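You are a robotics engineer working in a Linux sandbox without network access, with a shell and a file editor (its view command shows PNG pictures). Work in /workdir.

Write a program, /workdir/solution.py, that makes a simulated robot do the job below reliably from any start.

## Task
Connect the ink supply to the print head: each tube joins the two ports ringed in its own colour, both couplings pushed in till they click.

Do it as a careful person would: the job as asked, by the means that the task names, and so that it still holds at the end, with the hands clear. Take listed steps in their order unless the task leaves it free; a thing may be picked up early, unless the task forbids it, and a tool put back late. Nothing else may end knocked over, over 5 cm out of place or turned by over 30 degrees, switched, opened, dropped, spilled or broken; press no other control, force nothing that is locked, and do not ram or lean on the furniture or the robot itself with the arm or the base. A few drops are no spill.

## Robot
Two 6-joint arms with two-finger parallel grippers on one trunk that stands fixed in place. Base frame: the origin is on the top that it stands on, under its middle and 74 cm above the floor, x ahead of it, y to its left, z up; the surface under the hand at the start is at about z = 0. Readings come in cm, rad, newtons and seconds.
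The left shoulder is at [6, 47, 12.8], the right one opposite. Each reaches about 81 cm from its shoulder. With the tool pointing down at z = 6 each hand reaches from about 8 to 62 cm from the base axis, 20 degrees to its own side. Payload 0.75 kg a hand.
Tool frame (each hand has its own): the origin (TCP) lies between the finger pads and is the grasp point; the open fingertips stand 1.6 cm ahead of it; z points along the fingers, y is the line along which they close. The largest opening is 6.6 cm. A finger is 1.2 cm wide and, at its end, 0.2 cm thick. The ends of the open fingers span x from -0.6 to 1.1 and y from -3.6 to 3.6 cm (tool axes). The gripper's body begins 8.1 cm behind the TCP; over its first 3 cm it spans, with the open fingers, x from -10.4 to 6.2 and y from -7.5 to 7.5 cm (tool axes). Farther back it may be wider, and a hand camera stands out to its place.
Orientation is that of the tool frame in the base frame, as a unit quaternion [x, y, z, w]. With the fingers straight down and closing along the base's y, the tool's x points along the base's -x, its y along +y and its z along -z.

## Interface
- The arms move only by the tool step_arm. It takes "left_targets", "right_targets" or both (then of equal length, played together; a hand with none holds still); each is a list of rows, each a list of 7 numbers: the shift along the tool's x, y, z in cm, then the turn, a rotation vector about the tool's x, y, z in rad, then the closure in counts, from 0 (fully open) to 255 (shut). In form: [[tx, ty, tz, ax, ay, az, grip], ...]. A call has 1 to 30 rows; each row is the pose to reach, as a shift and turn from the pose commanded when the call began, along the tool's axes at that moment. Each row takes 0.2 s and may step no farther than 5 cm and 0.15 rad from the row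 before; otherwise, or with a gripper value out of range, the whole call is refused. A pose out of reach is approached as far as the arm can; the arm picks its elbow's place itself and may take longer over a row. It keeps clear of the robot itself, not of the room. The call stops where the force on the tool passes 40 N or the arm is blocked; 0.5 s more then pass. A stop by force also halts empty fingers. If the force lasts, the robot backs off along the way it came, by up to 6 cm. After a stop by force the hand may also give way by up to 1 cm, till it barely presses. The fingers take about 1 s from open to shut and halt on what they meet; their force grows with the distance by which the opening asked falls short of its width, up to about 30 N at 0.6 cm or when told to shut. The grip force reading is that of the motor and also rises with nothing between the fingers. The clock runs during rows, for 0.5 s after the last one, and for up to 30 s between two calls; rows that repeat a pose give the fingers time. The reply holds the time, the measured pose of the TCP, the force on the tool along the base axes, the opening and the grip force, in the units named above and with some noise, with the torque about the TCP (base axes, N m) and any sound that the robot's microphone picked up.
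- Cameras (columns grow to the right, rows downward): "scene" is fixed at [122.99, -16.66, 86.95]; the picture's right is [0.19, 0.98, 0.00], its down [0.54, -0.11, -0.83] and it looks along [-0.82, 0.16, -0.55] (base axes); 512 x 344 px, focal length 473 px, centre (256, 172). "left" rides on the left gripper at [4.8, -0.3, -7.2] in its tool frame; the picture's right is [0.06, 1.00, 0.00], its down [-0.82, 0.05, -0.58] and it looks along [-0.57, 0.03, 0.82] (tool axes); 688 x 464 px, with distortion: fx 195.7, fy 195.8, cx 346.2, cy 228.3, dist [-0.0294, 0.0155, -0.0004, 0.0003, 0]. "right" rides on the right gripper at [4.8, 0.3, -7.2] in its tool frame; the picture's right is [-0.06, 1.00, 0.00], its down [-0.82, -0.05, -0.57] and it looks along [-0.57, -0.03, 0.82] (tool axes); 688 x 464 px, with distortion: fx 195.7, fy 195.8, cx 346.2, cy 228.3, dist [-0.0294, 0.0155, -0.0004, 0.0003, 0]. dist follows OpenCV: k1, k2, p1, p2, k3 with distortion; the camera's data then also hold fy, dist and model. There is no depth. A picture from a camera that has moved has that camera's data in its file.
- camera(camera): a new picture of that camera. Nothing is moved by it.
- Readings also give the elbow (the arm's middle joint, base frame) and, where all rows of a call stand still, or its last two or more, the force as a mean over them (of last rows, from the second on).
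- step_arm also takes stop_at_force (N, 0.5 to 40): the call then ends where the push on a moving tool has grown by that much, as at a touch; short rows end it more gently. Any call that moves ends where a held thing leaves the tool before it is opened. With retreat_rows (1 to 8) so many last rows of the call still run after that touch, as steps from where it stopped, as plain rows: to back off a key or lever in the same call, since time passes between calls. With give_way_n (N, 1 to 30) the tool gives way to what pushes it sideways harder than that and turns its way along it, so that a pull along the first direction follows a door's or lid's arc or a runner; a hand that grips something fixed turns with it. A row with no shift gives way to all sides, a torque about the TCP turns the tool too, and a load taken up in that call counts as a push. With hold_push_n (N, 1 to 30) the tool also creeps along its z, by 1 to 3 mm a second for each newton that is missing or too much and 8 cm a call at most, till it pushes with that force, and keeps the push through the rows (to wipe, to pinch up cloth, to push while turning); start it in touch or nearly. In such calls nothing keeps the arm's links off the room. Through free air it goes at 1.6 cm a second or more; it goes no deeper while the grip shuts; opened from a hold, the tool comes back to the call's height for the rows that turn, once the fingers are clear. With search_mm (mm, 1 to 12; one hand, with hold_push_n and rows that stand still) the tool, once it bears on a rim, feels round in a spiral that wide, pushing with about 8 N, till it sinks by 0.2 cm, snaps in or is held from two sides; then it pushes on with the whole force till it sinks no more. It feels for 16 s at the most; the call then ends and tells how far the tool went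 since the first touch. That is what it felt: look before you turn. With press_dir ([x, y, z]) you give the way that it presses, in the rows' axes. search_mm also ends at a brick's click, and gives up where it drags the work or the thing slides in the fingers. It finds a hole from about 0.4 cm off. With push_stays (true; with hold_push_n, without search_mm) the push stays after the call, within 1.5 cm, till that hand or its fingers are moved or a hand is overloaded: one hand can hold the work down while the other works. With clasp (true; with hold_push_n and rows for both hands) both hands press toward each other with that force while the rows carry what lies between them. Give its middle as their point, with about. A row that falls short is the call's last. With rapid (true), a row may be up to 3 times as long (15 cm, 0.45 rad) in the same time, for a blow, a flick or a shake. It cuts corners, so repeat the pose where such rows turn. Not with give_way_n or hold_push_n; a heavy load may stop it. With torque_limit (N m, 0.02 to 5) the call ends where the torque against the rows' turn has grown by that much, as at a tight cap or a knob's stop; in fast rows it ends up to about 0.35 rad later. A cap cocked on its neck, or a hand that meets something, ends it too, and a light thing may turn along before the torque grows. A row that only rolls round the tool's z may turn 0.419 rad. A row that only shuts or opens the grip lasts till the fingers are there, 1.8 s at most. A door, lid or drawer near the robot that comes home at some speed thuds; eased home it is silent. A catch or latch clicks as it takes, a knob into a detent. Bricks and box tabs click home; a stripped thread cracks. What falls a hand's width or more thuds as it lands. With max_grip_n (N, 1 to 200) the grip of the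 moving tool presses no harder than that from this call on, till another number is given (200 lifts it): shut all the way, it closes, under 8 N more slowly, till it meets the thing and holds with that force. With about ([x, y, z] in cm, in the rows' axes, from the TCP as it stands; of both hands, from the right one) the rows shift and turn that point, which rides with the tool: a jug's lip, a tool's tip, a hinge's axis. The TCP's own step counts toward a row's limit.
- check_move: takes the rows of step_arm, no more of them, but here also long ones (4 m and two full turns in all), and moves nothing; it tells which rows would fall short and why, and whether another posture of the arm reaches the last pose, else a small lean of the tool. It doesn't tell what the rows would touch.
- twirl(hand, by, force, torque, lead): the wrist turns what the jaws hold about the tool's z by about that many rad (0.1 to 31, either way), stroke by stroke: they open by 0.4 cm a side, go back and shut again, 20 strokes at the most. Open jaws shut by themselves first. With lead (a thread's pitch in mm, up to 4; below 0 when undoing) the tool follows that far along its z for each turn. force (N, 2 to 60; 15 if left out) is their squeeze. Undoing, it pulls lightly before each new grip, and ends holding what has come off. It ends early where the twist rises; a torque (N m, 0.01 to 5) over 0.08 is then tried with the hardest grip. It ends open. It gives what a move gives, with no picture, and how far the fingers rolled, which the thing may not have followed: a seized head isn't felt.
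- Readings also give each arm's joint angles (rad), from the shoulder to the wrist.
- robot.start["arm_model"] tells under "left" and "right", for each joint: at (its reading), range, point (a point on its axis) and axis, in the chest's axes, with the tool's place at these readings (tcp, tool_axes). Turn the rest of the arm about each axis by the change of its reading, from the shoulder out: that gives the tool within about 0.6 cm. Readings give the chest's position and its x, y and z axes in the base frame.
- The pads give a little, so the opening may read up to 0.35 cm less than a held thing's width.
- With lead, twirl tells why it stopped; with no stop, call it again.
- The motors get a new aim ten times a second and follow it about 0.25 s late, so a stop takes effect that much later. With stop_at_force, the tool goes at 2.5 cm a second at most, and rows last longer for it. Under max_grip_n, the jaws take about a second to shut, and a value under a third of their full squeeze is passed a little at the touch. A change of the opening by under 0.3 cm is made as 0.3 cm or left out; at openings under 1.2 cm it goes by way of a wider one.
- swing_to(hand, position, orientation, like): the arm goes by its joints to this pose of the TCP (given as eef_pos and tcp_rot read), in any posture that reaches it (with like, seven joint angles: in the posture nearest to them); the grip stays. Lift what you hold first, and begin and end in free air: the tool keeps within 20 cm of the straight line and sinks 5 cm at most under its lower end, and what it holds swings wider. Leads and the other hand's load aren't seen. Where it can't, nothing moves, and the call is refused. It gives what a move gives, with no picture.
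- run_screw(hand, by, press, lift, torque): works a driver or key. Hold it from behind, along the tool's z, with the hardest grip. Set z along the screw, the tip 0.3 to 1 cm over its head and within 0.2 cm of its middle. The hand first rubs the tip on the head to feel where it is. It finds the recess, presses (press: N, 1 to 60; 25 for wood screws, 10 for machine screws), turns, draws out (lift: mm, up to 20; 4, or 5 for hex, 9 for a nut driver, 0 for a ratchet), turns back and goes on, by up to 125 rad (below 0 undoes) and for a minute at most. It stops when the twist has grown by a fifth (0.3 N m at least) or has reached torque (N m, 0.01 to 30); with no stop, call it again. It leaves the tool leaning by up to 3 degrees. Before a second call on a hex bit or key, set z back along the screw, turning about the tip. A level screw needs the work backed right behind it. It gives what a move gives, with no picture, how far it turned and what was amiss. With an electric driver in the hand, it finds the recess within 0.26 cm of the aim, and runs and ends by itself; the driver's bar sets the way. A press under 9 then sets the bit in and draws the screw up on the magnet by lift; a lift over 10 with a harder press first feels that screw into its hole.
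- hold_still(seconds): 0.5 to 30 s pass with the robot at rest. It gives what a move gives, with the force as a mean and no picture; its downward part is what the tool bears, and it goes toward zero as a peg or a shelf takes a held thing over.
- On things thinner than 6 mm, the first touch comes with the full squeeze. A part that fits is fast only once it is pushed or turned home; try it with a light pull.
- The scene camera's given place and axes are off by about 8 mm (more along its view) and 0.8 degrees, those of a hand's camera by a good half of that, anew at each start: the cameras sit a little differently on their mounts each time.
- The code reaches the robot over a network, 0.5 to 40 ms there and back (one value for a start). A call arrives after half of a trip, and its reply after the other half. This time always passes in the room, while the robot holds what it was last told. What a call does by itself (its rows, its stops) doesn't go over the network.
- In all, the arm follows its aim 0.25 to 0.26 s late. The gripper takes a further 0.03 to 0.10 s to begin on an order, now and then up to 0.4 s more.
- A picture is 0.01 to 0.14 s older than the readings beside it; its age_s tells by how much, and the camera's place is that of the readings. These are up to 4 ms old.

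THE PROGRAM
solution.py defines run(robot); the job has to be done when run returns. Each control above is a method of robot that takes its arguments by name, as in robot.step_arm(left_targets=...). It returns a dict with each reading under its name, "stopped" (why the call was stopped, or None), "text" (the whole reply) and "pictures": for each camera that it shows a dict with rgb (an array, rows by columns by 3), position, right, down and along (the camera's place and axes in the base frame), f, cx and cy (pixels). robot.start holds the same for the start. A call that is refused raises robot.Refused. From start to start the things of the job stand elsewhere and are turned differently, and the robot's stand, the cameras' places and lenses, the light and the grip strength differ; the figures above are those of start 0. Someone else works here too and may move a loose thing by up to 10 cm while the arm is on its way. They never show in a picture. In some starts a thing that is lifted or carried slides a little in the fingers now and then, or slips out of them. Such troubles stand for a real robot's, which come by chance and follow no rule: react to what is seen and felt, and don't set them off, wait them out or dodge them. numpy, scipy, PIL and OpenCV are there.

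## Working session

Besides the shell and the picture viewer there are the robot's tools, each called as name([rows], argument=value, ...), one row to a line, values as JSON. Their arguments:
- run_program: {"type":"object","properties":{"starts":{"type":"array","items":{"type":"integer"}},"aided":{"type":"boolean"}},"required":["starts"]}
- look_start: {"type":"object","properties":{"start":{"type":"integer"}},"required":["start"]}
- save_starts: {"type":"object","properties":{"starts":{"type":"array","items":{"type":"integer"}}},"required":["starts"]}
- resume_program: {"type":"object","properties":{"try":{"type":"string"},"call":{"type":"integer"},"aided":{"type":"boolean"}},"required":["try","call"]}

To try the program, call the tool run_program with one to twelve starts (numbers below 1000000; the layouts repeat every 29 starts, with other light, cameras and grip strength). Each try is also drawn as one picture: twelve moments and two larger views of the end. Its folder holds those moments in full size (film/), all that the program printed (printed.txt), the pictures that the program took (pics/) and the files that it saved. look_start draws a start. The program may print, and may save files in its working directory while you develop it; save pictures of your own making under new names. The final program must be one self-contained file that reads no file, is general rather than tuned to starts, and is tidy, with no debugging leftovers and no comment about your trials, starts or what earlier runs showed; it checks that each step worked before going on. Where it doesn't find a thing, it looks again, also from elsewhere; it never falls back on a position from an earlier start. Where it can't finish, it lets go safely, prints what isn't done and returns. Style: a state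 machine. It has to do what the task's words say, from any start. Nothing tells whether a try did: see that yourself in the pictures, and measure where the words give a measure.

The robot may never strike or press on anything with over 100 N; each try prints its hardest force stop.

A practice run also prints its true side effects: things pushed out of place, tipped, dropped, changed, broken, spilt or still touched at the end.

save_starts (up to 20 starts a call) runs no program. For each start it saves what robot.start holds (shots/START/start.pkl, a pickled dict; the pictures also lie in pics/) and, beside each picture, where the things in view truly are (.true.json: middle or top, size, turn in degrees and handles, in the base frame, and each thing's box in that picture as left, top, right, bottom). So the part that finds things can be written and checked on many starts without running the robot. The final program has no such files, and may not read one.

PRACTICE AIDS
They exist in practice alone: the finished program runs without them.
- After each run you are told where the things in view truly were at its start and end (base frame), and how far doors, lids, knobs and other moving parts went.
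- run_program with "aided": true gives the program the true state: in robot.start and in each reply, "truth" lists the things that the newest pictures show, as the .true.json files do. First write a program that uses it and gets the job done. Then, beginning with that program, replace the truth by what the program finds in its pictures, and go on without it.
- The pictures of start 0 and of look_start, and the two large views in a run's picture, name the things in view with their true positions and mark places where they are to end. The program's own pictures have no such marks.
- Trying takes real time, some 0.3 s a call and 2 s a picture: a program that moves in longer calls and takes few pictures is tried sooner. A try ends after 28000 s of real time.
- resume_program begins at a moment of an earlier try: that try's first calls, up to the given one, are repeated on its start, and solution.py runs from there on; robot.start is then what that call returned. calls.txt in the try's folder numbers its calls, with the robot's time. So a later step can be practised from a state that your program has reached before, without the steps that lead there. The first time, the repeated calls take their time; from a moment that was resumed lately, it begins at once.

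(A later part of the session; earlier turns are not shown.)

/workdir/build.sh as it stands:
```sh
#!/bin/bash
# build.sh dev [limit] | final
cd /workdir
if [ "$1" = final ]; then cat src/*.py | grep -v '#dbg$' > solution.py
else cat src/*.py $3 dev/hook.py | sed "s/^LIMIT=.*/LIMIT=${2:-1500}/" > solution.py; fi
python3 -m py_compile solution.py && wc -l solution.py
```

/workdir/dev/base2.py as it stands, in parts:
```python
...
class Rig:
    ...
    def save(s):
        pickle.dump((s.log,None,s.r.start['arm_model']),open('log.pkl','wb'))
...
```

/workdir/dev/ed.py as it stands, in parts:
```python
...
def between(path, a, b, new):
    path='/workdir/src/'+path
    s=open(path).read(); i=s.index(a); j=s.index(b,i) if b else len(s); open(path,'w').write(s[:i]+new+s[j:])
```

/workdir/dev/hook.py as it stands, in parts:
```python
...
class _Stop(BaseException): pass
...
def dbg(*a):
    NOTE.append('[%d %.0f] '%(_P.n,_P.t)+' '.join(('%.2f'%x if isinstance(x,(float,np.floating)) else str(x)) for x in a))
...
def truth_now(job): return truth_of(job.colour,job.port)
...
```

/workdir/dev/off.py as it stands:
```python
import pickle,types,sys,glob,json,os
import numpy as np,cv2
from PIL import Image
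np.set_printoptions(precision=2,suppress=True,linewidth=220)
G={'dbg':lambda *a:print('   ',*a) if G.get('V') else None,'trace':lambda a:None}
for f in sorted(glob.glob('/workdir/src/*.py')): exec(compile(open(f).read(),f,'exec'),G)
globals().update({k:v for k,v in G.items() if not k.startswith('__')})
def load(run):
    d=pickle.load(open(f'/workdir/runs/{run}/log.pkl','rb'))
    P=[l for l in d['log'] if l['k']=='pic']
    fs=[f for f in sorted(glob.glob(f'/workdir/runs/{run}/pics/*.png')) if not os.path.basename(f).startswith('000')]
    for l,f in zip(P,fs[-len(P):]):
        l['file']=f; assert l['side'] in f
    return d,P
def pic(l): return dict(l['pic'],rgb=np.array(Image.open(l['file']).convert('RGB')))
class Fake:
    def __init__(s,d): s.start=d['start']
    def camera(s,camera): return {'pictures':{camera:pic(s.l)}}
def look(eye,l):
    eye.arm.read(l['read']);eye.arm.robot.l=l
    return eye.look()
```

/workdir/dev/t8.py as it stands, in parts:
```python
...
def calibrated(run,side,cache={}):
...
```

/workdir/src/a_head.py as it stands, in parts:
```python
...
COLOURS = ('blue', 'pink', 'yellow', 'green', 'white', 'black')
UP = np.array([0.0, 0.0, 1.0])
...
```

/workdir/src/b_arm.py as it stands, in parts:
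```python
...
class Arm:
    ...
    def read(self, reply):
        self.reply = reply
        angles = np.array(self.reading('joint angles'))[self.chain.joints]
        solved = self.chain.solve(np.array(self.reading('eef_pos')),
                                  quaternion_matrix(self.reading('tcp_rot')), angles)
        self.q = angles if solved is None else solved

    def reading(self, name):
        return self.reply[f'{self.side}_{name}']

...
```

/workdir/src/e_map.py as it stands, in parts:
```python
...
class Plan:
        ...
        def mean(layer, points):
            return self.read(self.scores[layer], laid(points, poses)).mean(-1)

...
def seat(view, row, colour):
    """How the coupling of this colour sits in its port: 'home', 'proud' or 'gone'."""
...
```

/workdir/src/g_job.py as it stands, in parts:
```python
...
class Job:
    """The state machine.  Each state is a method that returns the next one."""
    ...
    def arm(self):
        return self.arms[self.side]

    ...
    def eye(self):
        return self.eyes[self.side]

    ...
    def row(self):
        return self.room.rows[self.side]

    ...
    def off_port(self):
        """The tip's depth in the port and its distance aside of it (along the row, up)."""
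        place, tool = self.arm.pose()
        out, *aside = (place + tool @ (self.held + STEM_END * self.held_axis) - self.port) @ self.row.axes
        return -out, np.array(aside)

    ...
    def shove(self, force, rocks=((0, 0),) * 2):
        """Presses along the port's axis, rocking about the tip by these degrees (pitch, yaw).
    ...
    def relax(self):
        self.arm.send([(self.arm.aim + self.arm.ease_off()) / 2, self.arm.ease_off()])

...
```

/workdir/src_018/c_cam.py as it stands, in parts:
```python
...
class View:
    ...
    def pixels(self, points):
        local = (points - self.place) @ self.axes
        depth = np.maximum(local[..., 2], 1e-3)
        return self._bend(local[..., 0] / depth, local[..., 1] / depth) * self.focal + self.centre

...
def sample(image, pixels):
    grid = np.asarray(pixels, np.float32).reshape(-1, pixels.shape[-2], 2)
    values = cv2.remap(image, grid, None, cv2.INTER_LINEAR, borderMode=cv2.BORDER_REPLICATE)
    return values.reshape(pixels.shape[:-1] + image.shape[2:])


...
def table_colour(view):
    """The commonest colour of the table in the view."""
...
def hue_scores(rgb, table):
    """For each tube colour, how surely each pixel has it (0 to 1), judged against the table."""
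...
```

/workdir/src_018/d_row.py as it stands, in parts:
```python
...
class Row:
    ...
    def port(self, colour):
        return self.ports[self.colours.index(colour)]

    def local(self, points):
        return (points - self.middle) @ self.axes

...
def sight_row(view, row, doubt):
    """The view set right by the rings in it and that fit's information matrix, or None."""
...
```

```bash
cd /workdir; cat > dev/t17.py <<'E'
import pickle,sys,numpy as np
d=pickle.load(open(f'/workdir/runs/{sys.argv[1]}/log.pkl','rb'))
for l in d['log']:
    r=l['read'];s=l['side']
    if float(sys.argv[2])<=r['time']<=float(sys.argv[3]):
        if l['k']=='step': print(r['time'],s,r[s+'_eef_pos'],r[s+'_contact_force'],r[s+'_opening'],[t[:70] for t in l['text'] if not t.startswith('stops so')])
        else: print('  pic',l['n'],[(t['name'][:8],t['centre']) for t in l['truth'] or [] if t['name'].startswith(sys.argv[4])])
E
python3 dev/t17.py 019_start1002 370 395 pink; python3 dev/t17.py 017_start4 190 215 white;  python3 dev/t17.py 018_start7 515 535 ""| cut -c1-600; sed -n 280,292p runs/019_start1002/calls.txt | cut -c1-200
```

```text
370.4 right [30.78, -13.76, 7.5] [0.5, 2.5, 4.5] 6.58 []
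  pic 277 [('pink ink', [29.8, -6.3, 1.9]), ('pink cou', [17.2, -18.8, 4.0]), ('pink cou', [17.2, 5.5, 4.0])]
372.8 right [30.94, -14.79, 7.68] [0.9, 1.1, 5.1] 6.58 []
  pic 279 [('pink ink', [29.8, -6.3, 1.9]), ('pink cou', [17.2, -18.8, 4.0]), ('pink cou', [17.2, 5.5, 4.0])]
374.3 right [30.89, -14.62, 2.43] [1.4, 2.3, 5.2] 2.21 []
375.4 right [30.72, -14.55, 2.09] [-0.1, 2.8, 7.9] 2.23 []
376.7 right [30.72, -14.52, 2.03] [2.8, 3.3, 10.7] 1.26 []
377.4 right [30.73, -14.52, 2.03] [1.1, 4.7, 9.2] 1.26 []
378.6 right [30.9, -14.61, 4.38] [-0.2, 1.6, -8.8] 1.26 []
380.1 right [30.86, -25.33, 4.28] [0.7, 17.1, -1.9] 1.26 []
381.2 right [30.82, -25.38, 2.22] [-8.1, 11.8, 6.1] 1.26 []
386.7 right [30.79, -25.51, 2.07] [-7.2, 12.9, 4.1] 1.62 []
387.8 right [30.45, -25.15, 6.95] [-2.7, 4.6, -9.6] 1.8 []
392.4 right [34.52, -24.51, 18.47] [-11.6, -6.2, -3.9] 6.58 []
  pic 290 [('pink ink', [28.3, -10.7, 1.6]), ('pink cou', [17.5, -18.8, 4.0]), ('pink cou', [17.5, 5.5, 4.0])]
394.3 right [40.19, -24.41, 18.49] [11.6, 6.6, 2.8] 6.58 []
  pic 292 [('pink ink', [28.3, -10.7, 1.6]), ('pink cou', [17.5, -18.8, 4.0]), ('pink cou', [17.5, 5.5, 4.0])]
190.7 right [20.7, -10.54, 4.26] [-7.3, -21.2, 0.8] 1.48 []
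191.8 right [20.33, -10.67, 3.66] [3.9, -6.9, 1.2] 1.48 []
192.9 right [20.09, -10.53, 3.92] [7.6, -2.8, -4.6] 1.48 []
194.0 right [19.86, -10.46, 3.92] [9.5, -1.7, -4.7] 1.48 []
195.1 right [19.53, -10.52, 3.9] [12.0, 3.1, -4.6] 1.48 []
196.2 right [19.09, -10.63, 3.86] [17.7, 2.6, -4.2] 1.45 []
197.3 right [18.83, -10.52, 3.98] [18.8, 7.5, 0.7] 1.28 ['heard: pop']
198.4 right [18.83, -10.54, 3.98] [22.5, 6.6, -0.3] 1.28 []
199.6 right [18.82, -10.55, 3.98] [25.3, 9.5, -0.4] 1.28 []
200.7 right [18.82, -10.57, 3.98] [22.6, 0.7, -1.1] 1.28 []
201.8 right [18.78, -10.59, 4.01] [25.1, 1.4, -1.0] 1.25 []
203.3 right [18.18, -10.51, 4.51] [15.0, -11.0, 3.1] 1.28 []
205.2 right [17.76, -10.42, 5.23] [27.2, 8.8, -5.6] 1.25 []
207.5 right [17.81, -10.48, 5.11] [17.7, -7.9, -11.3] 1.25 []
  pic 161 [('white in', [27.3, 7.5, 2.9]), ('white co', [17.4, -10.0, 6.1]), ('white co', [26.6, 32.6, 0.7])]
208.4 right [17.8, -10.22, 5.11] [7.1, 2.1, -2.1] 1.28 []
209.5 right [19.99, -9.39, 4.62] [-6.6, -9.3, 1.3] 1.28 []
  pic 164 [('white in', [28.9, 7.8, 2.7]), ('white co', [19.6, -9.0, 5.6]), ('white co', [26.6, 32.6, 0.7])]
210.7 right [19.55, -9.42, 4.77] [7.9, 13.0, -3.0] 1.28 []
211.8 right [18.95, -9.73, 4.87] [7.6, 13.1, -3.6] 1.28 []
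212.9 right [18.89, -9.45, 4.69] [5.6, 10.3, -2.8] 1.28 []
214.0 right [18.83, -9.53, 4.72] [6.2, 11.5, -4.9] 1.28 []
515.2 left [22.88, 12.08, 8.56] [1.3, -1.9, 4.7] 6.6 []
  pic 387 [('yellow i', [41.6, 11.8, 0.3]), ('yellow c', [41.2, -14.5, 0.7]), ('yellow c', [42.1, 38.1, 0.7]), ('black in', [39.7, -0.2, 0.3]), ('black co', [38.4, -26.5, 0.7]), ('black co', [40.5, 26.1, 0.7]), ('green in', [44.3, -6.7, 0.2]), ('green co', [30.7, -23.7, 0.7]), ('green co', [35.8, 11.6, 0.8]), ('pink ink', [34.7, -6.8, 0.3]), ('pink cou', [35.7, -33.0, 0.7]), ('pink cou', [31.3, 19.2, 0.7]), ('white in', [29.9, 0.5, 1.9]), ('white co', [17.3, -9.8, 4.1]), ('white co', [17.3, 13.0, 4.0]), ('blue ink', [30.0, -9.1, 1.3])]
516.6 left [22.82, 12.18, 2.62] [1.7, -2.3, 3.9] 2.22 []
517.7 left [22.86, 12.29, 2.1] [1.6, -2.5, 5.0] 2.22 []
518.6 left [22.83, 12.37, 2.02] [-1.9, 1.8, 3.1] 1.25 []
519.3 left [22.83, 12.37, 2.01] [-1.4, 1.8, 3.5] 1.25 []
520.4 left [22.81, 12.44, 5.22] [0.7, -1.3, -8.9] 1.25 []
521.7 left [24.39, 18.37, 4.99] [7.1, -9.2, -4.3] 1.25 ['heard: pop']
522.8 left [23.96, 18.3, 2.41] [1.4, -0.7, 5.1] 1.25 []
524.2 left [23.94, 18.28, 2.38] [-0.3, -1.7, 0.1] 2.35 []
525.3 left [23.87, 18.27, 7.39] [0.9, 0.0, -6.3] 2.35 []
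528.6 left [33.78, 23.69, 19.61] [-10.9, 5.7, -4.5] 6.6 []
  pic 398 [('yellow i', [41.6, 11.8, 0.3]), ('yellow c', [41.2, -14.5, 0.7]), ('yellow c', [42.1, 38.1, 0.7]), ('black in', [39.7, -0.2, 0.3]), ('black co', [38.4, -26.5, 0.7]), ('black co', [40.5, 26.1, 0.7]), ('green in', [44.3, -6.7, 0.2]), ('green co', [30.7, -23.7, 0.7]), ('green co', [35.8, 11.6, 0.8]), ('pink ink', [34.7, -6.8, 0.3]), ('pink cou', [35.7, -33.0, 0.7]), ('pink cou', [31.3, 19.2, 0.7]), ('white in', [29.4, 3.7, 1.3]), ('white co', [17.3, -9.8, 4.1]), ('white co', [19.0, 20.1, 0.7]), ('blue ink', [28.7, -5.5, 1.3])]
530.5 left [39.68, 23.85, 19.44] [12.9, -7.2, 2.9] 6.6 []
  pic 400 [('yellow i', [41.6, 11.8, 0.3]), ('yellow c', [41.2, -14.5, 0.7]), ('yellow c', [42.1, 38.1, 0.7]), ('black in', [39.7, -0.2, 0.3]), ('black co', [38.4, -26.5, 0.7]), ('black co', [40.5, 26.1, 0.7]), ('green in', [44.3, -6.7, 0.2]), ('green co', [30.7, -23.7, 0.7]), ('green co', [35.8, 11.6, 0.8]), ('pink ink', [34.7, -6.8, 0.3]), ('pink cou', [35.7, -33.0, 0.7]), ('pink cou', [31.3, 19.2, 0.7]), ('white in', [29.4, 3.7, 1.3]), ('white co', [17.3, -9.8, 4.1]), ('white co', [19.0, 20.1, 0.7]), ('blue ink', [28.7, -5.5, 1.3])]
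534.1 left [24.34, 17.64, 8.18] [0.6, -2.2, 5.0] 6.6 []
  pic 402 [('yellow i', [41.6, 11.8, 0.3]), ('yellow c', [41.2, -14.5, 0.7]), ('yellow c', [42.1, 38.1, 0.7]), ('black in', [39.7, -0.2, 0.3]), ('black co', [38.4, -26.5, 0.7]), ('black co', [40.5, 26.1, 0.7]), ('green in', [44.3, -6.7, 0.2]), ('green co', [30.7, -23.7, 0.7]), ('green co', [35.8, 11.6, 0.8]), ('pink ink', [34.7, -6.8, 0.3]), ('pink cou', [35.7, -33.0, 0.7]), ('pink cou', [31.3, 19.2, 0.7]), ('white in', [29.4, 3.7, 1.3]), ('white co', [17.3, -9.8, 4.1]), ('white co', [19.0, 20.1, 0.7]), ('blue ink', [28.7, -5.5, 1.3])]
280 374.3 s step_arm
281 375.4 s step_arm
282 376.7 s step_arm
283 377.4 s step_arm
284 378.6 s step_arm
285 380.1 s step_arm
286 381.2 s step_arm
287 386.7 s step_arm
288 387.8 s step_arm
289 392.4 s step_arm
290 392.4 s camera
291 394.3 s step_arm
292 394.3 s camera
```

```bash
cd /workdir; cat > dev/x_pull.py <<'E'


_release = Job.release
def _pulltest(self):
    def look(tag):
        self.eye.look(); dbg('X', tag, *self.off_port(), self.arm.reading('opening'), truth_now(self), [l for l in self.arm.reply['text'].split('\n') if 'heard' in l])
    d0 = self.off_port()[0]
    look('start')
    for f in (-6, -8, -10, -12, -14, -16, -18, -21, -24, -28):
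        self.shove(f); look(f)
        if self.off_port()[0] < d0 - 0.2: break
    self.relax(); look('relaxed')
    for f in (4, 6, 8, 10, 12, 14):
        s = self.shove(f); look(f)
        if s: break
    self.relax(); look('relaxed')
    for f in (-8, -10, -12, -14, -16, -18, -21, -24, -28, -32):
        self.shove(f); look(f)
        if self.off_port()[0] < d0 - 1.2: break
    raise _Stop()
Job.release = _pulltest
_mo = Job.make_order
def _make_order(self):
    s = _mo(self); self.to_clear = []; return s
Job.make_order = _make_order
E
./build.sh dev 600 dev/x_pull.py
```

```text
1615 solution.py
```

run_program(starts=[0,3], aided=true)

```text
start 0: the program ran to its end; ended at 124 s after 106 calls; force stops 0; side effects: il blue tube a is still touched; picture: runs/020_start0/film.png
truly, at the start (base frame, cm): yellow ink tube middle [38.9, 15.7, 0.3]; yellow coupling middle [41.6, -10.4, 0.7], turned -171.0 degrees; yellow coupling middle [36.0, 41.8, 0.7], turned 5.0 degrees; black ink tube middle [38.6, -7.7, 0.3]; black coupling middle [38.2, -33.9, 0.7], turned -1.0 degrees; black coupling middle [41.0, 18.3, 0.8], turned 143.0 degrees; green ink tube middle [32.7, 10.5, 0.3]; green coupling middle [36.0, -15.5, 0.7], turned -173.0 degrees; green coupling middle [29.2, 36.6, 0.7], turned -172.0 degrees; pink ink tube middle [25.6, -4.9, 0.4]; pink coupling middle [33.1, -29.3, 0.7], turned -177.0 degrees; pink coupling middle [20.4, 19.2, 0.7], turned -19.0 degrees; white ink tube middle [29.4, 9.7, 0.4]; white coupling middle [24.2, -14.8, 0.8], turned 108.0 degrees; white coupling middle [25.0, 35.1, 0.7], turned 16.0 degrees; blue ink tube middle [23.6, -7.0, 0.3]
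truly, at the end (base frame, cm): yellow ink tube middle [38.9, 15.7, 0.3]; yellow coupling middle [41.6, -10.4, 0.7], turned -171.0 degrees; yellow coupling middle [36.0, 41.8, 0.7], turned 5.0 degrees; black ink tube middle [38.6, -7.7, 0.3]; black coupling middle [38.2, -33.9, 0.7], turned -1.0 degrees; black coupling middle [41.0, 18.3, 0.8], turned 143.0 degrees; green ink tube middle [32.7, 10.5, 0.3]; green coupling middle [36.0, -15.5, 0.7], turned -173.0 degrees; green coupling middle [29.2, 36.6, 0.7], turned -172.0 degrees; pink ink tube middle [26.0, -4.5, 0.4]; pink coupling middle [33.2, -29.4, 0.7], turned -175.0 degrees; pink coupling middle [19.3, 20.5, 0.7], turned -1.0 degrees; white ink tube middle [29.2, 9.7, 0.4]; white coupling middle [24.3, -15.2, 0.8], turned 132.0 degrees; white coupling middle [25.0, 35.1, 0.7], turned 16.0 degrees; blue ink tube middle [24.5, -5.6, 1.1]
calls 106 sim 123.5 real 157 cpu 5

start 3: the program ran to its end; ended at 155 s after 123 calls; force stops 0; side effects: il blue tube a is still touched; picture: runs/020_start3/film.png
truly, at the start (base frame, cm): yellow ink tube middle [39.4, 12.1, 0.3]; yellow coupling middle [41.2, -14.1, 0.7], turned -176.0 degrees; yellow coupling middle [37.7, 38.3, 0.7], turned 4.0 degrees; black ink tube middle [39.7, -9.6, 0.3]; black coupling middle [41.4, -35.8, 0.7], turned -176.0 degrees; black coupling middle [38.2, 16.6, 0.7], turned 3.0 degrees; green ink tube middle [33.0, 11.7, 0.3]; green coupling middle [35.1, -13.9, 0.7], turned 170.0 degrees; green coupling middle [32.0, 37.3, 0.7], turned 165.0 degrees; pink ink tube middle [31.7, 0.7, 0.4]; pink coupling middle [33.0, -25.3, 0.7], turned 11.0 degrees; pink coupling middle [33.2, 26.8, 0.7], turned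 179.0 degrees; white ink tube middle [25.8, 8.5, 0.3]; white coupling middle [29.3, -17.6, 0.7], turned 1.0 degrees; white coupling middle [22.2, 34.5, 0.7], turned 7.0 degrees; blue ink tube middle [23.1, -5.3, 0.3]
truly, at the end (base frame, cm): yellow ink tube middle [39.4, 12.1, 0.3]; yellow coupling middle [41.2, -14.1, 0.7], turned -176.0 degrees; yellow coupling middle [37.7, 38.3, 0.7], turned 4.0 degrees; black ink tube middle [39.7, -9.6, 0.3]; black coupling middle [41.4, -35.8, 0.7], turned -176.0 degrees; black coupling middle [38.2, 16.6, 0.7], turned 3.0 degrees; green ink tube middle [33.0, 11.7, 0.3]; green coupling middle [35.1, -13.9, 0.7], turned 170.0 degrees; green coupling middle [32.0, 37.3, 0.7], turned 165.0 degrees; pink ink tube middle [31.7, 0.7, 0.4]; pink coupling middle [33.0, -25.3, 0.7], turned 11.0 degrees; pink coupling middle [33.2, 26.8, 0.7], turned 179.0 degrees; white ink tube middle [25.8, 8.5, 0.3]; white coupling middle [29.3, -17.6, 0.7], turned -172.0 degrees; white coupling middle [22.2, 34.5, 0.7], turned 7.0 degrees; blue ink tube middle [25.6, -3.9, 1.1]
calls 123 sim 155.1 real 194 cpu 5
```

```bash
cd /workdir; grep -h " X " runs/020_start0/notes.txt runs/020_start3/notes.txt | cut -c1-170
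```

```text
[84 112] X start 0.97 [ 0.02 -0.01] 1.26 T   [ 19.3 -23.3   3.9] []
[86 113] X -6 0.95 [ 0.02 -0.01] 1.26 T   [ 19.3 -23.3   3.9] []
[88 114] X -8 0.61 [ 0.02 -0.03] 1.26 T   [ 19.7 -23.3   4. ] []
[90 115] X relaxed 0.58 [ 0.01 -0.03] 1.26 T   [ 19.7 -23.3   4. ] []
[92 116] X 4 0.57 [-0.   -0.04] 1.26 T   [ 19.7 -23.3   4. ] []
[94 117] X 6 0.80 [-0.01 -0.  ] 1.26 T   [ 19.5 -23.3   4. ] []
[96 118] X 8 0.96 [-0.   -0.01] 1.26 T   [ 19.3 -23.3   4. ] []
[98 119] X 10 0.96 [-0.01 -0.01] 1.26 T   [ 19.3 -23.3   4. ] []
[100 120] X 12 0.96 [-0.01 -0.01] 1.26 T   [ 19.3 -23.3   4. ] []
[102 122] X 14 0.96 [-0.01  0.  ] 1.26 T   [ 19.3 -23.3   4. ] []
[104 122] X relaxed 0.98 [ 0.01 -0.  ] 1.26 T   [ 19.3 -23.3   4. ] []
[106 124] X -8 -0.73 [-0.29 -0.14] 1.26 T   [ 21.  -23.7   3.9] ['heard: pop']
[101 142] X start 0.99 [0.02 0.02] 1.24 T   [ 19.3 -23.3   4. ] []
[103 143] X -6 0.97 [0.02 0.01] 1.24 T   [ 19.3 -23.3   4. ] []
[105 145] X -8 -0.35 [-0.06 -0.08] 1.24 T   [ 20.8 -23.5   3.9] ['heard: pop']
[107 146] X relaxed -0.48 [-0.05 -0.14] 1.24 T   [ 20.8 -23.5   3.9] []
[109 147] X 4 0.05 [-0.02  0.1 ] 1.24 T   [ 20.3 -23.4   4.2] []
[111 148] X 6 0.06 [-0.01  0.08] 1.24 T   [ 20.2 -23.4   4.2] []
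[113 149] X 8 0.23 [-0.01  0.09] 1.24 T   [ 20.  -23.4   4.1] []
[115 150] X 10 0.51 [0.02 0.05] 1.24 T   [ 19.8 -23.3   4.1] []
[117 152] X 12 1.00 [0.02 0.07] 1.24 T   [ 19.3 -23.3   4.1] ['heard: snap']
[119 153] X relaxed 0.99 [0.02 0.06] 1.24 T   [ 19.3 -23.3   4.1] []
[121 154] X -8 0.68 [-0.01  0.05] 1.24 T   [ 19.6 -23.3   4.1] []
[123 155] X -10 -1.23 [-0.16 -0.14] 1.24 T   [ 21.5 -23.6   4. ] ['heard: pop']
```

```bash
cd /workdir; cat dev/pv.py | head -50; grep -n "def sight_row" -A48 src/d_row.py; grep -n "def hue_scores" -A25 src/c_cam.py
```

```text
# plan viewer: pv.py run:n:colour ...   (picture at or just before call n)
import sys; sys.path.insert(0,'/workdir/dev')
from off import *
from t8 import calibrated
COL=dict(blue=(0,120,255),pink=(255,0,160),yellow=(255,220,0),green=(0,200,0),white=(255,255,255),black=(255,0,0))
def plan_of(run,n):
    d,P=load(run); l=[l for l in P if l['n']<=n][-1]
    e=calibrated(run,l['side']); v=look(e,l)
    room=Room([e.arm]); room.rows[l['side']]=e.row
    return Plan(v,e.fingers,room),l,e
def tile(run,n,colour,R=6):
    p,l,e=plan_of(run,n)
    c=p.couplings(colour); tcp=e.arm.pose()[0]
    c=sorted(c,key=lambda c:np.linalg.norm(c[1][:2]-tcp[:2]))
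    mid=c[0][1][:2] if c else tcp[:2]
    s=np.linspace(-R,R,300); X,Y=np.meshgrid(mid[0]+s,mid[1]+s,indexing='ij'); pts=np.stack([X,Y],-1)
    rgb=p.read(p.rgb,pts).clip(0,255)
    m=np.zeros_like(rgb)+40*p.read(p.seen*p.top,pts)[...,None]
    for k,sc in p.scores.items(): m=np.maximum(m,p.read(sc,pts)[...,None]*np.array(COL[k]))
    ims=[np.ascontiguousarray(i.astype('u1')) for i in (rgb,m)]
    if c:
        for q in laid(Job.BETWEEN_FINGERS[::7],c[0][1]):
            u=((q-mid+R)/(2*R)*300).astype(int); cv2.circle(ims[1],(u[1],u[0]),1,(0,255,255),-1)
    cv2.putText(ims[0],f'{run[9:]}:{l["n"]} {colour}'+(' %.2f'%c[0][0] if c else ''),(3,14),0,0.5,(255,0,0),1)
    return np.vstack(ims)
if __name__=='__main__':
    T=[]
    for a in sys.argv[1:]:
        r,n,c,*R=a.split(':'); T.append(tile(r,int(n),c,*map(float,R)))
    Image.fromarray(np.hstack(T)).save('/workdir/v/m.png')
133:def sight_row(view, row, doubt):
134-    """The view set right by the rings in it and that fit's information matrix, or None."""
135-    spread = doubt * np.array([1.0] * 3 + [0.05] * 3)
136-    step = np.zeros(6)
137-    if doubt > 0.5:
138-        expected = dict(zip(row.colours, view.pixels(row.ports)))
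139-        found = {}
140-        for colour, pixel, _, _ in coloured_discs(view):
141-            if np.linalg.norm(pixel - expected[colour]) < np.linalg.norm(
142-                    found.get(colour, expected[colour] + 45) - expected[colour]):
143-                found[colour] = pixel
144-        if len(found) < 2:
145-            return None
146-        ports, pixels = np.array([row.port(c) for c in found]), np.array(list(found.values()))
147-        step, _ = gauss_newton(lambda s: (view.nudged(s).pixels(ports) - pixels).ravel() / 1.5,
148-                               step, 0, spread, soft=10)
149-    for reach in (5, 3.5, 2.5):
150-        points, pixels, normals = ring_edges(view.nudged(step), row, reach)
151-        if len(points) < 24:
152-            return None
153-
154-        def misfit(s):
155-            return ((view.nudged(s).pixels(points) - pixels) * normals).sum(-1) / 0.4
156-
157-        step, information = gauss_newton(misfit, step, 0, spread, rounds=3)
158-    if np.median(np.abs(misfit(step))) > 1.2:
159-        return None
160-    return view.nudged(step), information
161-
162-
163-# ---------------------------------------------------------------- hand and eye
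164-
165-class Eye:
166-    """An arm's camera.  It fits the joints' offsets, its own mount and its row's place."""
167-
168-    FINGER_CORNERS = np.array([[0.85, -3.3, 1.58], [0.85, 3.3, 1.58]])
169-
170-    def __init__(self, arm):
171-        self.arm, self.row = arm, None
172-        self.mount = np.zeros(6)
173-        self.sightings, self.corners, self.fingers = [], None, None
174-
175-    def look(self):
176-        picture = self.arm.robot.camera(camera=self.arm.side)['pictures'][self.arm.side]
177-        return self.corrected(View(picture), self.arm.q, self.arm.offset, self.mount)
178-
179-    def corrected(self, raw, q, offset, mount):
180-        place, tool = self.arm.chain.pose(q)
181-        true_place, true_tool = self.arm.chain.pose(q + offset)
85:def hue_scores(rgb, table):
86-    """For each tube colour, how surely each pixel has it (0 to 1), judged against the table."""
87-    r, g, b = np.moveaxis(np.log((rgb + 12) / (table + 12)), -1, 0)
88-    red, blue = r - g, b - g
89-    headroom = np.minimum(np.log(267 / (table[..., 2] + 12)), 0.7).clip(0.2)
90-    grey = past(red, 0.14, 0.02) * past(red, -0.48, -0.34) * past(blue, 0.58, 0.44)
91-    return {
92-        'blue': past(red, -0.36, -0.62) * past(blue, 0.14, 0.28),
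93-        'pink': past(red, 0.20, 0.48) * past(blue, 0.20, 0.42),
94-        'yellow': np.maximum(past(blue, -0.26, -0.56) * past(red, -0.42, -0.26) * past(red, 0.22, 0.08),
95-                             past(red + blue, -0.26, -0.42) * past(blue, -0.06, -0.14) * past(r, -0.05, 0.02)),
96-        'green': past(red, -0.26, -0.52) * past(blue, 0.16, 0.02),
97-        'white': grey * past(b / headroom, 0.35, 0.75) * past(r, -0.12, -0.02),
98-        'black': grey * past(blue, -0.08, 0.04) * past((r + g) / 2, -0.32, -0.66),
99-    }
```

```bash
cd /workdir; cat dev/t8.py | head -30; cat > dev/t18.py <<'E'
import sys,re; sys.path.insert(0,'/workdir/dev')
from off import *
from t8 import calibrated
def checks(run):
    d,P=load(run); notes=open(f'/workdir/runs/{run}/notes.txt').read().split('\n')
    ns=sorted({int(n[1:].split()[0]) for n in notes if '] seat ' in n})
    out=[]
    for n in ns:
        l=[l for l in P if l['n']==n][0]
        e=calibrated(run,l['side']); v=look(e,l); s=sight_row(v,e.row,0.15)
        out.append((l,e,s[0] if s else v,bool(s)))
    return out
if __name__=='__main__':
    rows=[]
    for run in sys.argv[1:]:
        for l,e,v,ok in checks(run):
            T=[]
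            for c in COLOURS:
                a,b=np.meshgrid(np.arange(-0.6,4.6,0.035),np.arange(-1.6,1.6,0.035),indexing='ij')
                pts=e.row.port(c)+a[...,None]*e.row.axes[:,0]+b[...,None]*e.row.axes[:,1]
                im=np.ascontiguousarray(sample(v.image,v.pixels(pts)).clip(0,255).astype('u1'))
                for o in (0,2.55,3.35): y=int((o+0.6)/0.035); cv2.line(im,(0,y),(8,y),(255,0,0),1)
                T.append(im)
            rows.append(np.hstack(T)); print(run,l['n'],l['side'],ok,e.row.local(v.place[None]))
    if len(rows)%2: rows.append(rows[0]*0)
    Image.fromarray(np.vstack([np.hstack(rows[i:i+2]) for i in range(0,len(rows),2)])).save('/workdir/v/m.png')
E
python3 dev/t18.py 019_start1002 019_start1008 019_start1015 019_start1020
```

```text
from held import *
import pickle as pk
def calibrated(run,side,cache={}):
    if (run,side) not in cache:
        d,P=load(run)
        a=Arm(Fake(d),side);e=Eye(a);V=[]
        for l in [l for l in P if l['side']==side][:8]:
            v=look(e,l);V.append(v)
            if e.row is None: e.row=find_row(v,a.sign)
            if e.note(v,1.0) is not None: e.fit()
        e.find_fingers(V);e.fit();cache[run,side]=e
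    return cache[run,side]
def gather(runs):
    D=[]
    for s in samples(runs):
        e=calibrated(s['run'],s['l']['side']); v=look(e,s['l']); place,tool=e.arm.pose()
        seen=sight_row(v,e.row,0.15) if s['kind']=='sight' else None
        T=s['l']['truth']; port=place
        k=[np.array(k) for t in T if t['name']==s['colour']+' ink tube' for k in t['corners']]
        D.append(dict(run=s['run'],n=s['l']['n'],side=s['l']['side'],kind=s['kind'],colour=s['colour'],centre=s['centre'],tilt=s['tilt'],end=min(k,key=lambda k:np.linalg.norm(k-place)) if k else None,
          pic=dict(v.picture),place=v.place,axes=v.axes,tcp=place,tool=tool,seen=(seen[0].place,seen[0].axes) if seen else None,opening=e.arm.reading('opening'),row=e.row.place))
    return D
if __name__=='__main__':
    D=gather(sys.argv[2:]); pk.dump(D,open(sys.argv[1],'wb')); print(len(D))
019_start1002 606 left True [[ 7.24  3.12 15.19]]
019_start1002 609 right True [[ 7.16 -3.02 15.84]]
019_start1008 555 left True [[ 7.03  2.89 16.58]]
019_start1008 558 right True [[ 6.93 -2.74 16.49]]
019_start1015 750 left True [[ 7.49  2.81 17.35]]
019_start1015 753 right True [[ 7.75 -1.94 17.43]]
019_start1020 527 right True [[ 7.37 -2.79 15.27]]
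019_start1020 530 left True [[ 6.86  2.61 16.48]]
019_start1020 532 left True [[ 6.67 -4.58 16.5 ]]
```

View /workdir/v/m.png

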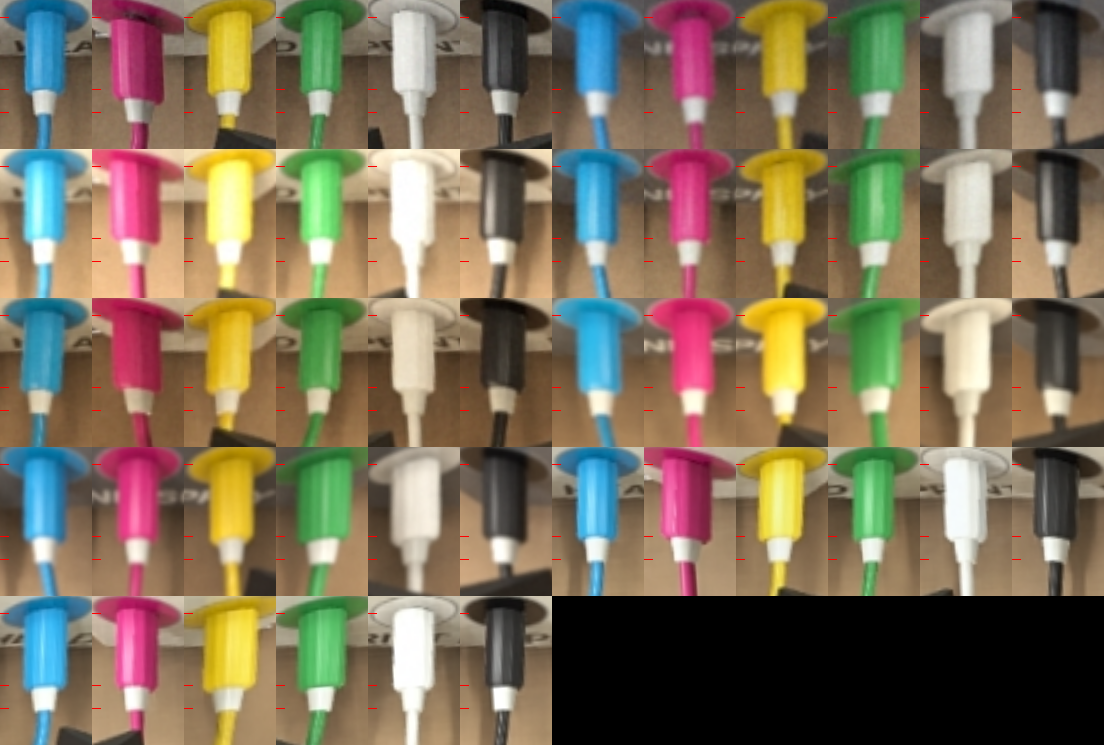

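```bash
cd /workdir; cat > dev/t19.py <<'E'
import sys,re; sys.path.insert(0,'/workdir/dev')
from t18 import *
import pickle as pk
def stand_off(view,row,colour):
    outs=np.arange(1.5,5.5,0.025); shifts=np.arange(-0.4,1.4,0.025); score=0
    parts=(((0.42,0.5,0.58),2.6,0.35),)+((((0.05,0.15),2.6,0.5),((0.05,0.15),3.4,0.25)) if colour!='white' else ())
    for sides,end,rise in parts:
        lines=row.port(colour)+np.outer(np.r_[sides,-np.array(sides)],row.axes[:,1])+rise*UP*0
        rgb=sample(view.image,view.pixels(lines[:,None]+np.outer(outs,row.out)))
        st=np.linalg.norm(ndimage.gaussian_filter1d(rgb,4,axis=1,order=1),axis=-1).mean(0)
        score=score+np.interp(shifts+end,outs,st)
    return shifts[score.argmax()],score.max()
if __name__=='__main__':
    try: D=pk.load(open('dev/checks.pkl','rb'))
    except: D={}
    for run in sys.argv[1:]:
        if run not in D: D[run]=[(l['side'],l['truth'],dict(v.picture),v.place,v.axes,e.row.place,ok) for l,e,v,ok in checks(run)]
    pk.dump(D,open('dev/checks.pkl','wb'))
    for run in sys.argv[1:]:
        for l,e,v,ok in checks(run):
            m=np.array([stand_off(v,e.row,c) for c in COLOURS])
            T=[[t['centre'][0] for t in l['truth'] if t['name']==c+' coupling' and abs(t['centre'][1]-e.row.port(c)[1])<2] for c in COLOURS]
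            print(run[2:],l['side'][0],int(ok),'%.2f'%np.median(m[:,0]),m[:,0]-np.median(m[:,0]),m[:,1].round(),[t[0] if t else 0 for t in T[1:]])
E
python3 dev/t19.py $(ls runs | grep -E '^01[89]')
```

```text
9_start1002 l 1 -0.02 [-0.03  0.28  0.    0.    0.13  0.  ] [36. 31. 32. 37. 12. 46.] [17.5, 17.3, 17.2, 17.2, 17.2]
9_start1002 r 1 0.03 [-0.03  0.2   0.    0.    0.15  0.  ] [31. 27. 23. 35.  8. 46.] [17.5, 17.2, 17.2, 17.2, 17.2]
9_start1008 l 1 -0.01 [-0.01  0.01  0.86 -0.04  0.16 -0.01] [32. 34. 28. 31. 11. 45.] [17.2, 17.2, 17.2, 17.2, 17.3]
9_start1008 r 1 0.05 [-0.03 -0.03  0.    0.    0.08  0.  ] [32. 31. 26. 38. 10. 49.] [17.2, 17.2, 17.2, 17.2, 17.2]
9_start1009 l 1 -0.02 [-0.05  0.    0.    0.    0.15 -0.03] [37. 31. 31. 40. 12. 49.] [17.2, 17.3, 17.3, 17.2, 17.2]
9_start1009 r 1 0.03 [ 0.    0.    0.    0.    0.15 -0.03] [30. 29. 22. 31.  6. 46.] [17.2, 17.2, 17.2, 17.2, 17.2]
9_start1010 l 1 -0.02 [ 0.    0.    0.88  0.    0.13 -0.03] [39. 34. 31. 38. 12. 54.] [17.2, 17.3, 17.3, 17.2, 17.2]
9_start1010 r 1 0.03 [ 0.   -0.03  0.   -0.05  0.03  0.  ] [39. 40. 33. 44. 11. 60.] [17.2, 17.2, 17.2, 17.2, 17.2]
9_start1012 l 1 -0.02 [ 0.    0.    0.78  0.    0.15 -0.03] [32. 28. 28. 33. 14. 39.] [17.2, 17.3, 17.3, 17.2, 17.3]
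9_start1012 r 1 0.05 [-0.03  0.    0.    0.    0.1   0.  ] [27. 27. 21. 29.  9. 38.] [17.2, 17.3, 17.2, 17.2, 17.3]
9_start1015 l 1 -0.01 [ 0.04 -0.01  0.01 -0.01  0.09 -0.04] [30. 29. 24. 35. 15. 38.] [17.2, 17.3, 17.2, 17.2, 17.2]
9_start1015 r 1 0.04 [ 0.01 -0.01  0.04 -0.06  0.11 -0.01] [36. 34. 25. 36. 10. 51.] [17.2, 17.2, 17.2, 17.2, 17.2]
9_start1020 r 1 0.03 [-0.03  0.    0.    0.    0.18 -0.03] [34. 34. 26. 42.  8. 53.] [17.2, 17.2, 17.2, 17.2, 17.2]
9_start1020 l 1 -0.02 [0.   0.   0.   0.   0.13 0.  ] [39. 31. 32. 40. 14. 57.] [17.3, 17.2, 17.2, 17.2, 17.2]
9_start1020 l 1 -0.01 [-0.01 -0.01  0.01  0.01  0.09 -0.01] [42. 37. 30. 46. 14. 59.] [17.3, 17.2, 17.2, 17.2, 17.2]
9_start1024 l 1 0.00 [-0.03  0.    0.78  0.    0.1   0.  ] [40. 34. 33. 44. 17. 61.] [17.2, 17.2, 17.2, 17.2, 17.2]
9_start1024 r 1 0.03 [ 0.   -0.03  0.    0.    0.15  0.03] [38. 36. 30. 44. 12. 54.] [17.2, 17.2, 17.2, 17.2, 17.2]
```

```bash
cd /workdir; cp -r src src_019; cat dev/ed.py; cat > /tmp/e1.py <<'E'
import sys; sys.path.insert(0,'/workdir/dev')
from ed import *
between('e_map.py','def seat(view, row, colour):','def front_edge','''def stand_off(view, row, colour):
    """How far short of home the coupling of this colour stands in its port; None if it is gone."""
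    table = table_colour(view)

    def picture(outs, sides):
        sides = np.outer(np.r_[sides, -np.array(sides)], row.axes[:, 1])
        return sample(view.image, view.pixels(row.port(colour) + sides[:, None] + np.outer(outs, row.out)))

    def cover(shade, start, sides):
        return hue_scores(picture(start + np.arange(0, 0.45, 0.1), sides), table)[shade].mean()

    dbg('seat', colour, cover(colour, 1.9, (0.1, 0.3, 0.5)), cover('white', 2.9, (0.05, 0.15)), cover('white', 3.7, (0.05, 0.15)))  #dbg
    if cover(colour, 1.9, (0.1, 0.3, 0.5)) < 0.4:
        return None
    near = cover('white', 2.9, (0.05, 0.15)) > 0.4 and cover(colour, 3.1, (0.5, 0.6)) < 0.5
    shifts = np.arange(-0.2, 0.55, 0.025) if near else np.arange(0.1, 1.1, 0.025)
    # The edges: the body's shoulders, and both ends of the white collar.
    edges = [((0.42, 0.5, 0.58), 2.72), ((0.05, 0.15), 2.6), ((0.05, 0.15), 3.4)]
    outs, score = np.arange(1.5, 5.5, 0.025), 0
    for sides, end in edges[:1 if colour == 'white' else 3]:
        slope = ndimage.gaussian_filter1d(picture(outs, sides), 4, axis=1, order=1)
        score = score + np.interp(shifts + end, outs, np.linalg.norm(slope, axis=-1).mean(0))
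    return shifts[score.argmax()]


''')
E
python3 /tmp/e1.py; cat > dev/t19.py <<'E'
import sys,re; sys.path.insert(0,'/workdir/dev')
from t18 import *
for run in sys.argv[1:]:
    for l,e,v,ok in checks(run):
        m=[stand_off(v,e.row,c) for c in COLOURS]
        T=[[t['centre'][0] for t in l['truth'] or [] if t['name']==c+' coupling' and abs(t['centre'][1]-e.row.port(c)[1])<2] for c in COLOURS]
        print(run[2:],l['side'][0],int(ok),np.array([np.nan if x is None else x for x in m]),[t[0] if t else 0 for t in T[1:]])
E
python3 dev/t19.py $(ls runs | grep -E '^01[6789]')
```

```text
def sub(path, old, new):
    path='/workdir/src/'+path
    s=open(path).read(); assert s.count(old)==1, (path, s.count(old), old[:60]); open(path,'w').write(s.replace(old,new))
def between(path, a, b, new):
    path='/workdir/src/'+path
    s=open(path).read(); i=s.index(a); j=s.index(b,i) if b else len(s); open(path,'w').write(s[:i]+new+s[j:])
9_start1002 l 1 [-0.05  0.25 -0.05 -0.05 -0.03 -0.05] [17.5, 17.3, 17.2, 17.2, 17.2]
9_start1002 r 1 [-0.    0.22 -0.   -0.    0.05 -0.  ] [17.5, 17.2, 17.2, 17.2, 17.2]
9_start1008 l 1 [-0.05 -0.03   nan -0.05  0.02 -0.05] [17.2, 17.2, 17.2, 17.2, 17.3]
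9_start1008 r 1 [-0.   -0.    0.02  0.02  0.02 -0.  ] [17.2, 17.2, 17.2, 17.2, 17.2]
9_start1009 l 1 [-0.08 -0.05 -0.05 -0.05 -0.   -0.05] [17.2, 17.3, 17.3, 17.2, 17.2]
9_start1009 r 1 [-0.    0.02  0.02  0.02  0.05 -0.03] [17.2, 17.2, 17.2, 17.2, 17.2]
9_start1010 l 1 [-0.05 -0.03 -0.03 -0.05 -0.03 -0.05] [17.2, 17.3, 17.3, 17.2, 17.2]
9_start1010 r 1 [-0.   -0.   -0.   -0.05 -0.08 -0.  ] [17.2, 17.2, 17.2, 17.2, 17.2]
9_start1012 l 1 [-0.03 -0.03 -0.05 -0.03 -0.   -0.05] [17.2, 17.3, 17.3, 17.2, 17.3]
9_start1012 r 1 [0.02 0.02 0.02 0.02 0.02 0.02] [17.2, 17.3, 17.2, 17.2, 17.3]
9_start1015 l 1 [-0.   -0.03 -0.03 -0.05 -0.05 -0.08] [17.2, 17.3, 17.2, 17.2, 17.2]
9_start1015 r 1 [ 0.02 -0.    0.02 -0.05  0.05 -0.  ] [17.2, 17.2, 17.2, 17.2, 17.2]
9_start1020 r 1 [-0.03  0.02 -0.    0.02  0.07 -0.03] [17.2, 17.2, 17.2, 17.2, 17.2]
9_start1020 l 1 [-0.05  0.1  -0.05 -0.03 -0.03 -0.05] [17.3, 17.2, 17.2, 17.2, 17.2]
9_start1020 l 1 [-0.03 -0.05 -0.03 -0.03 -0.05 -0.05] [17.3, 17.2, 17.2, 17.2, 17.2]
9_start1024 l 1 [-0.05 -0.03 -0.05 -0.03 -0.   -0.  ] [17.2, 17.2, 17.2, 17.2, 17.2]
9_start1024 r 1 [ 0.02 -0.   -0.   -0.    0.05  0.02] [17.2, 17.2, 17.2, 17.2, 17.2]
```

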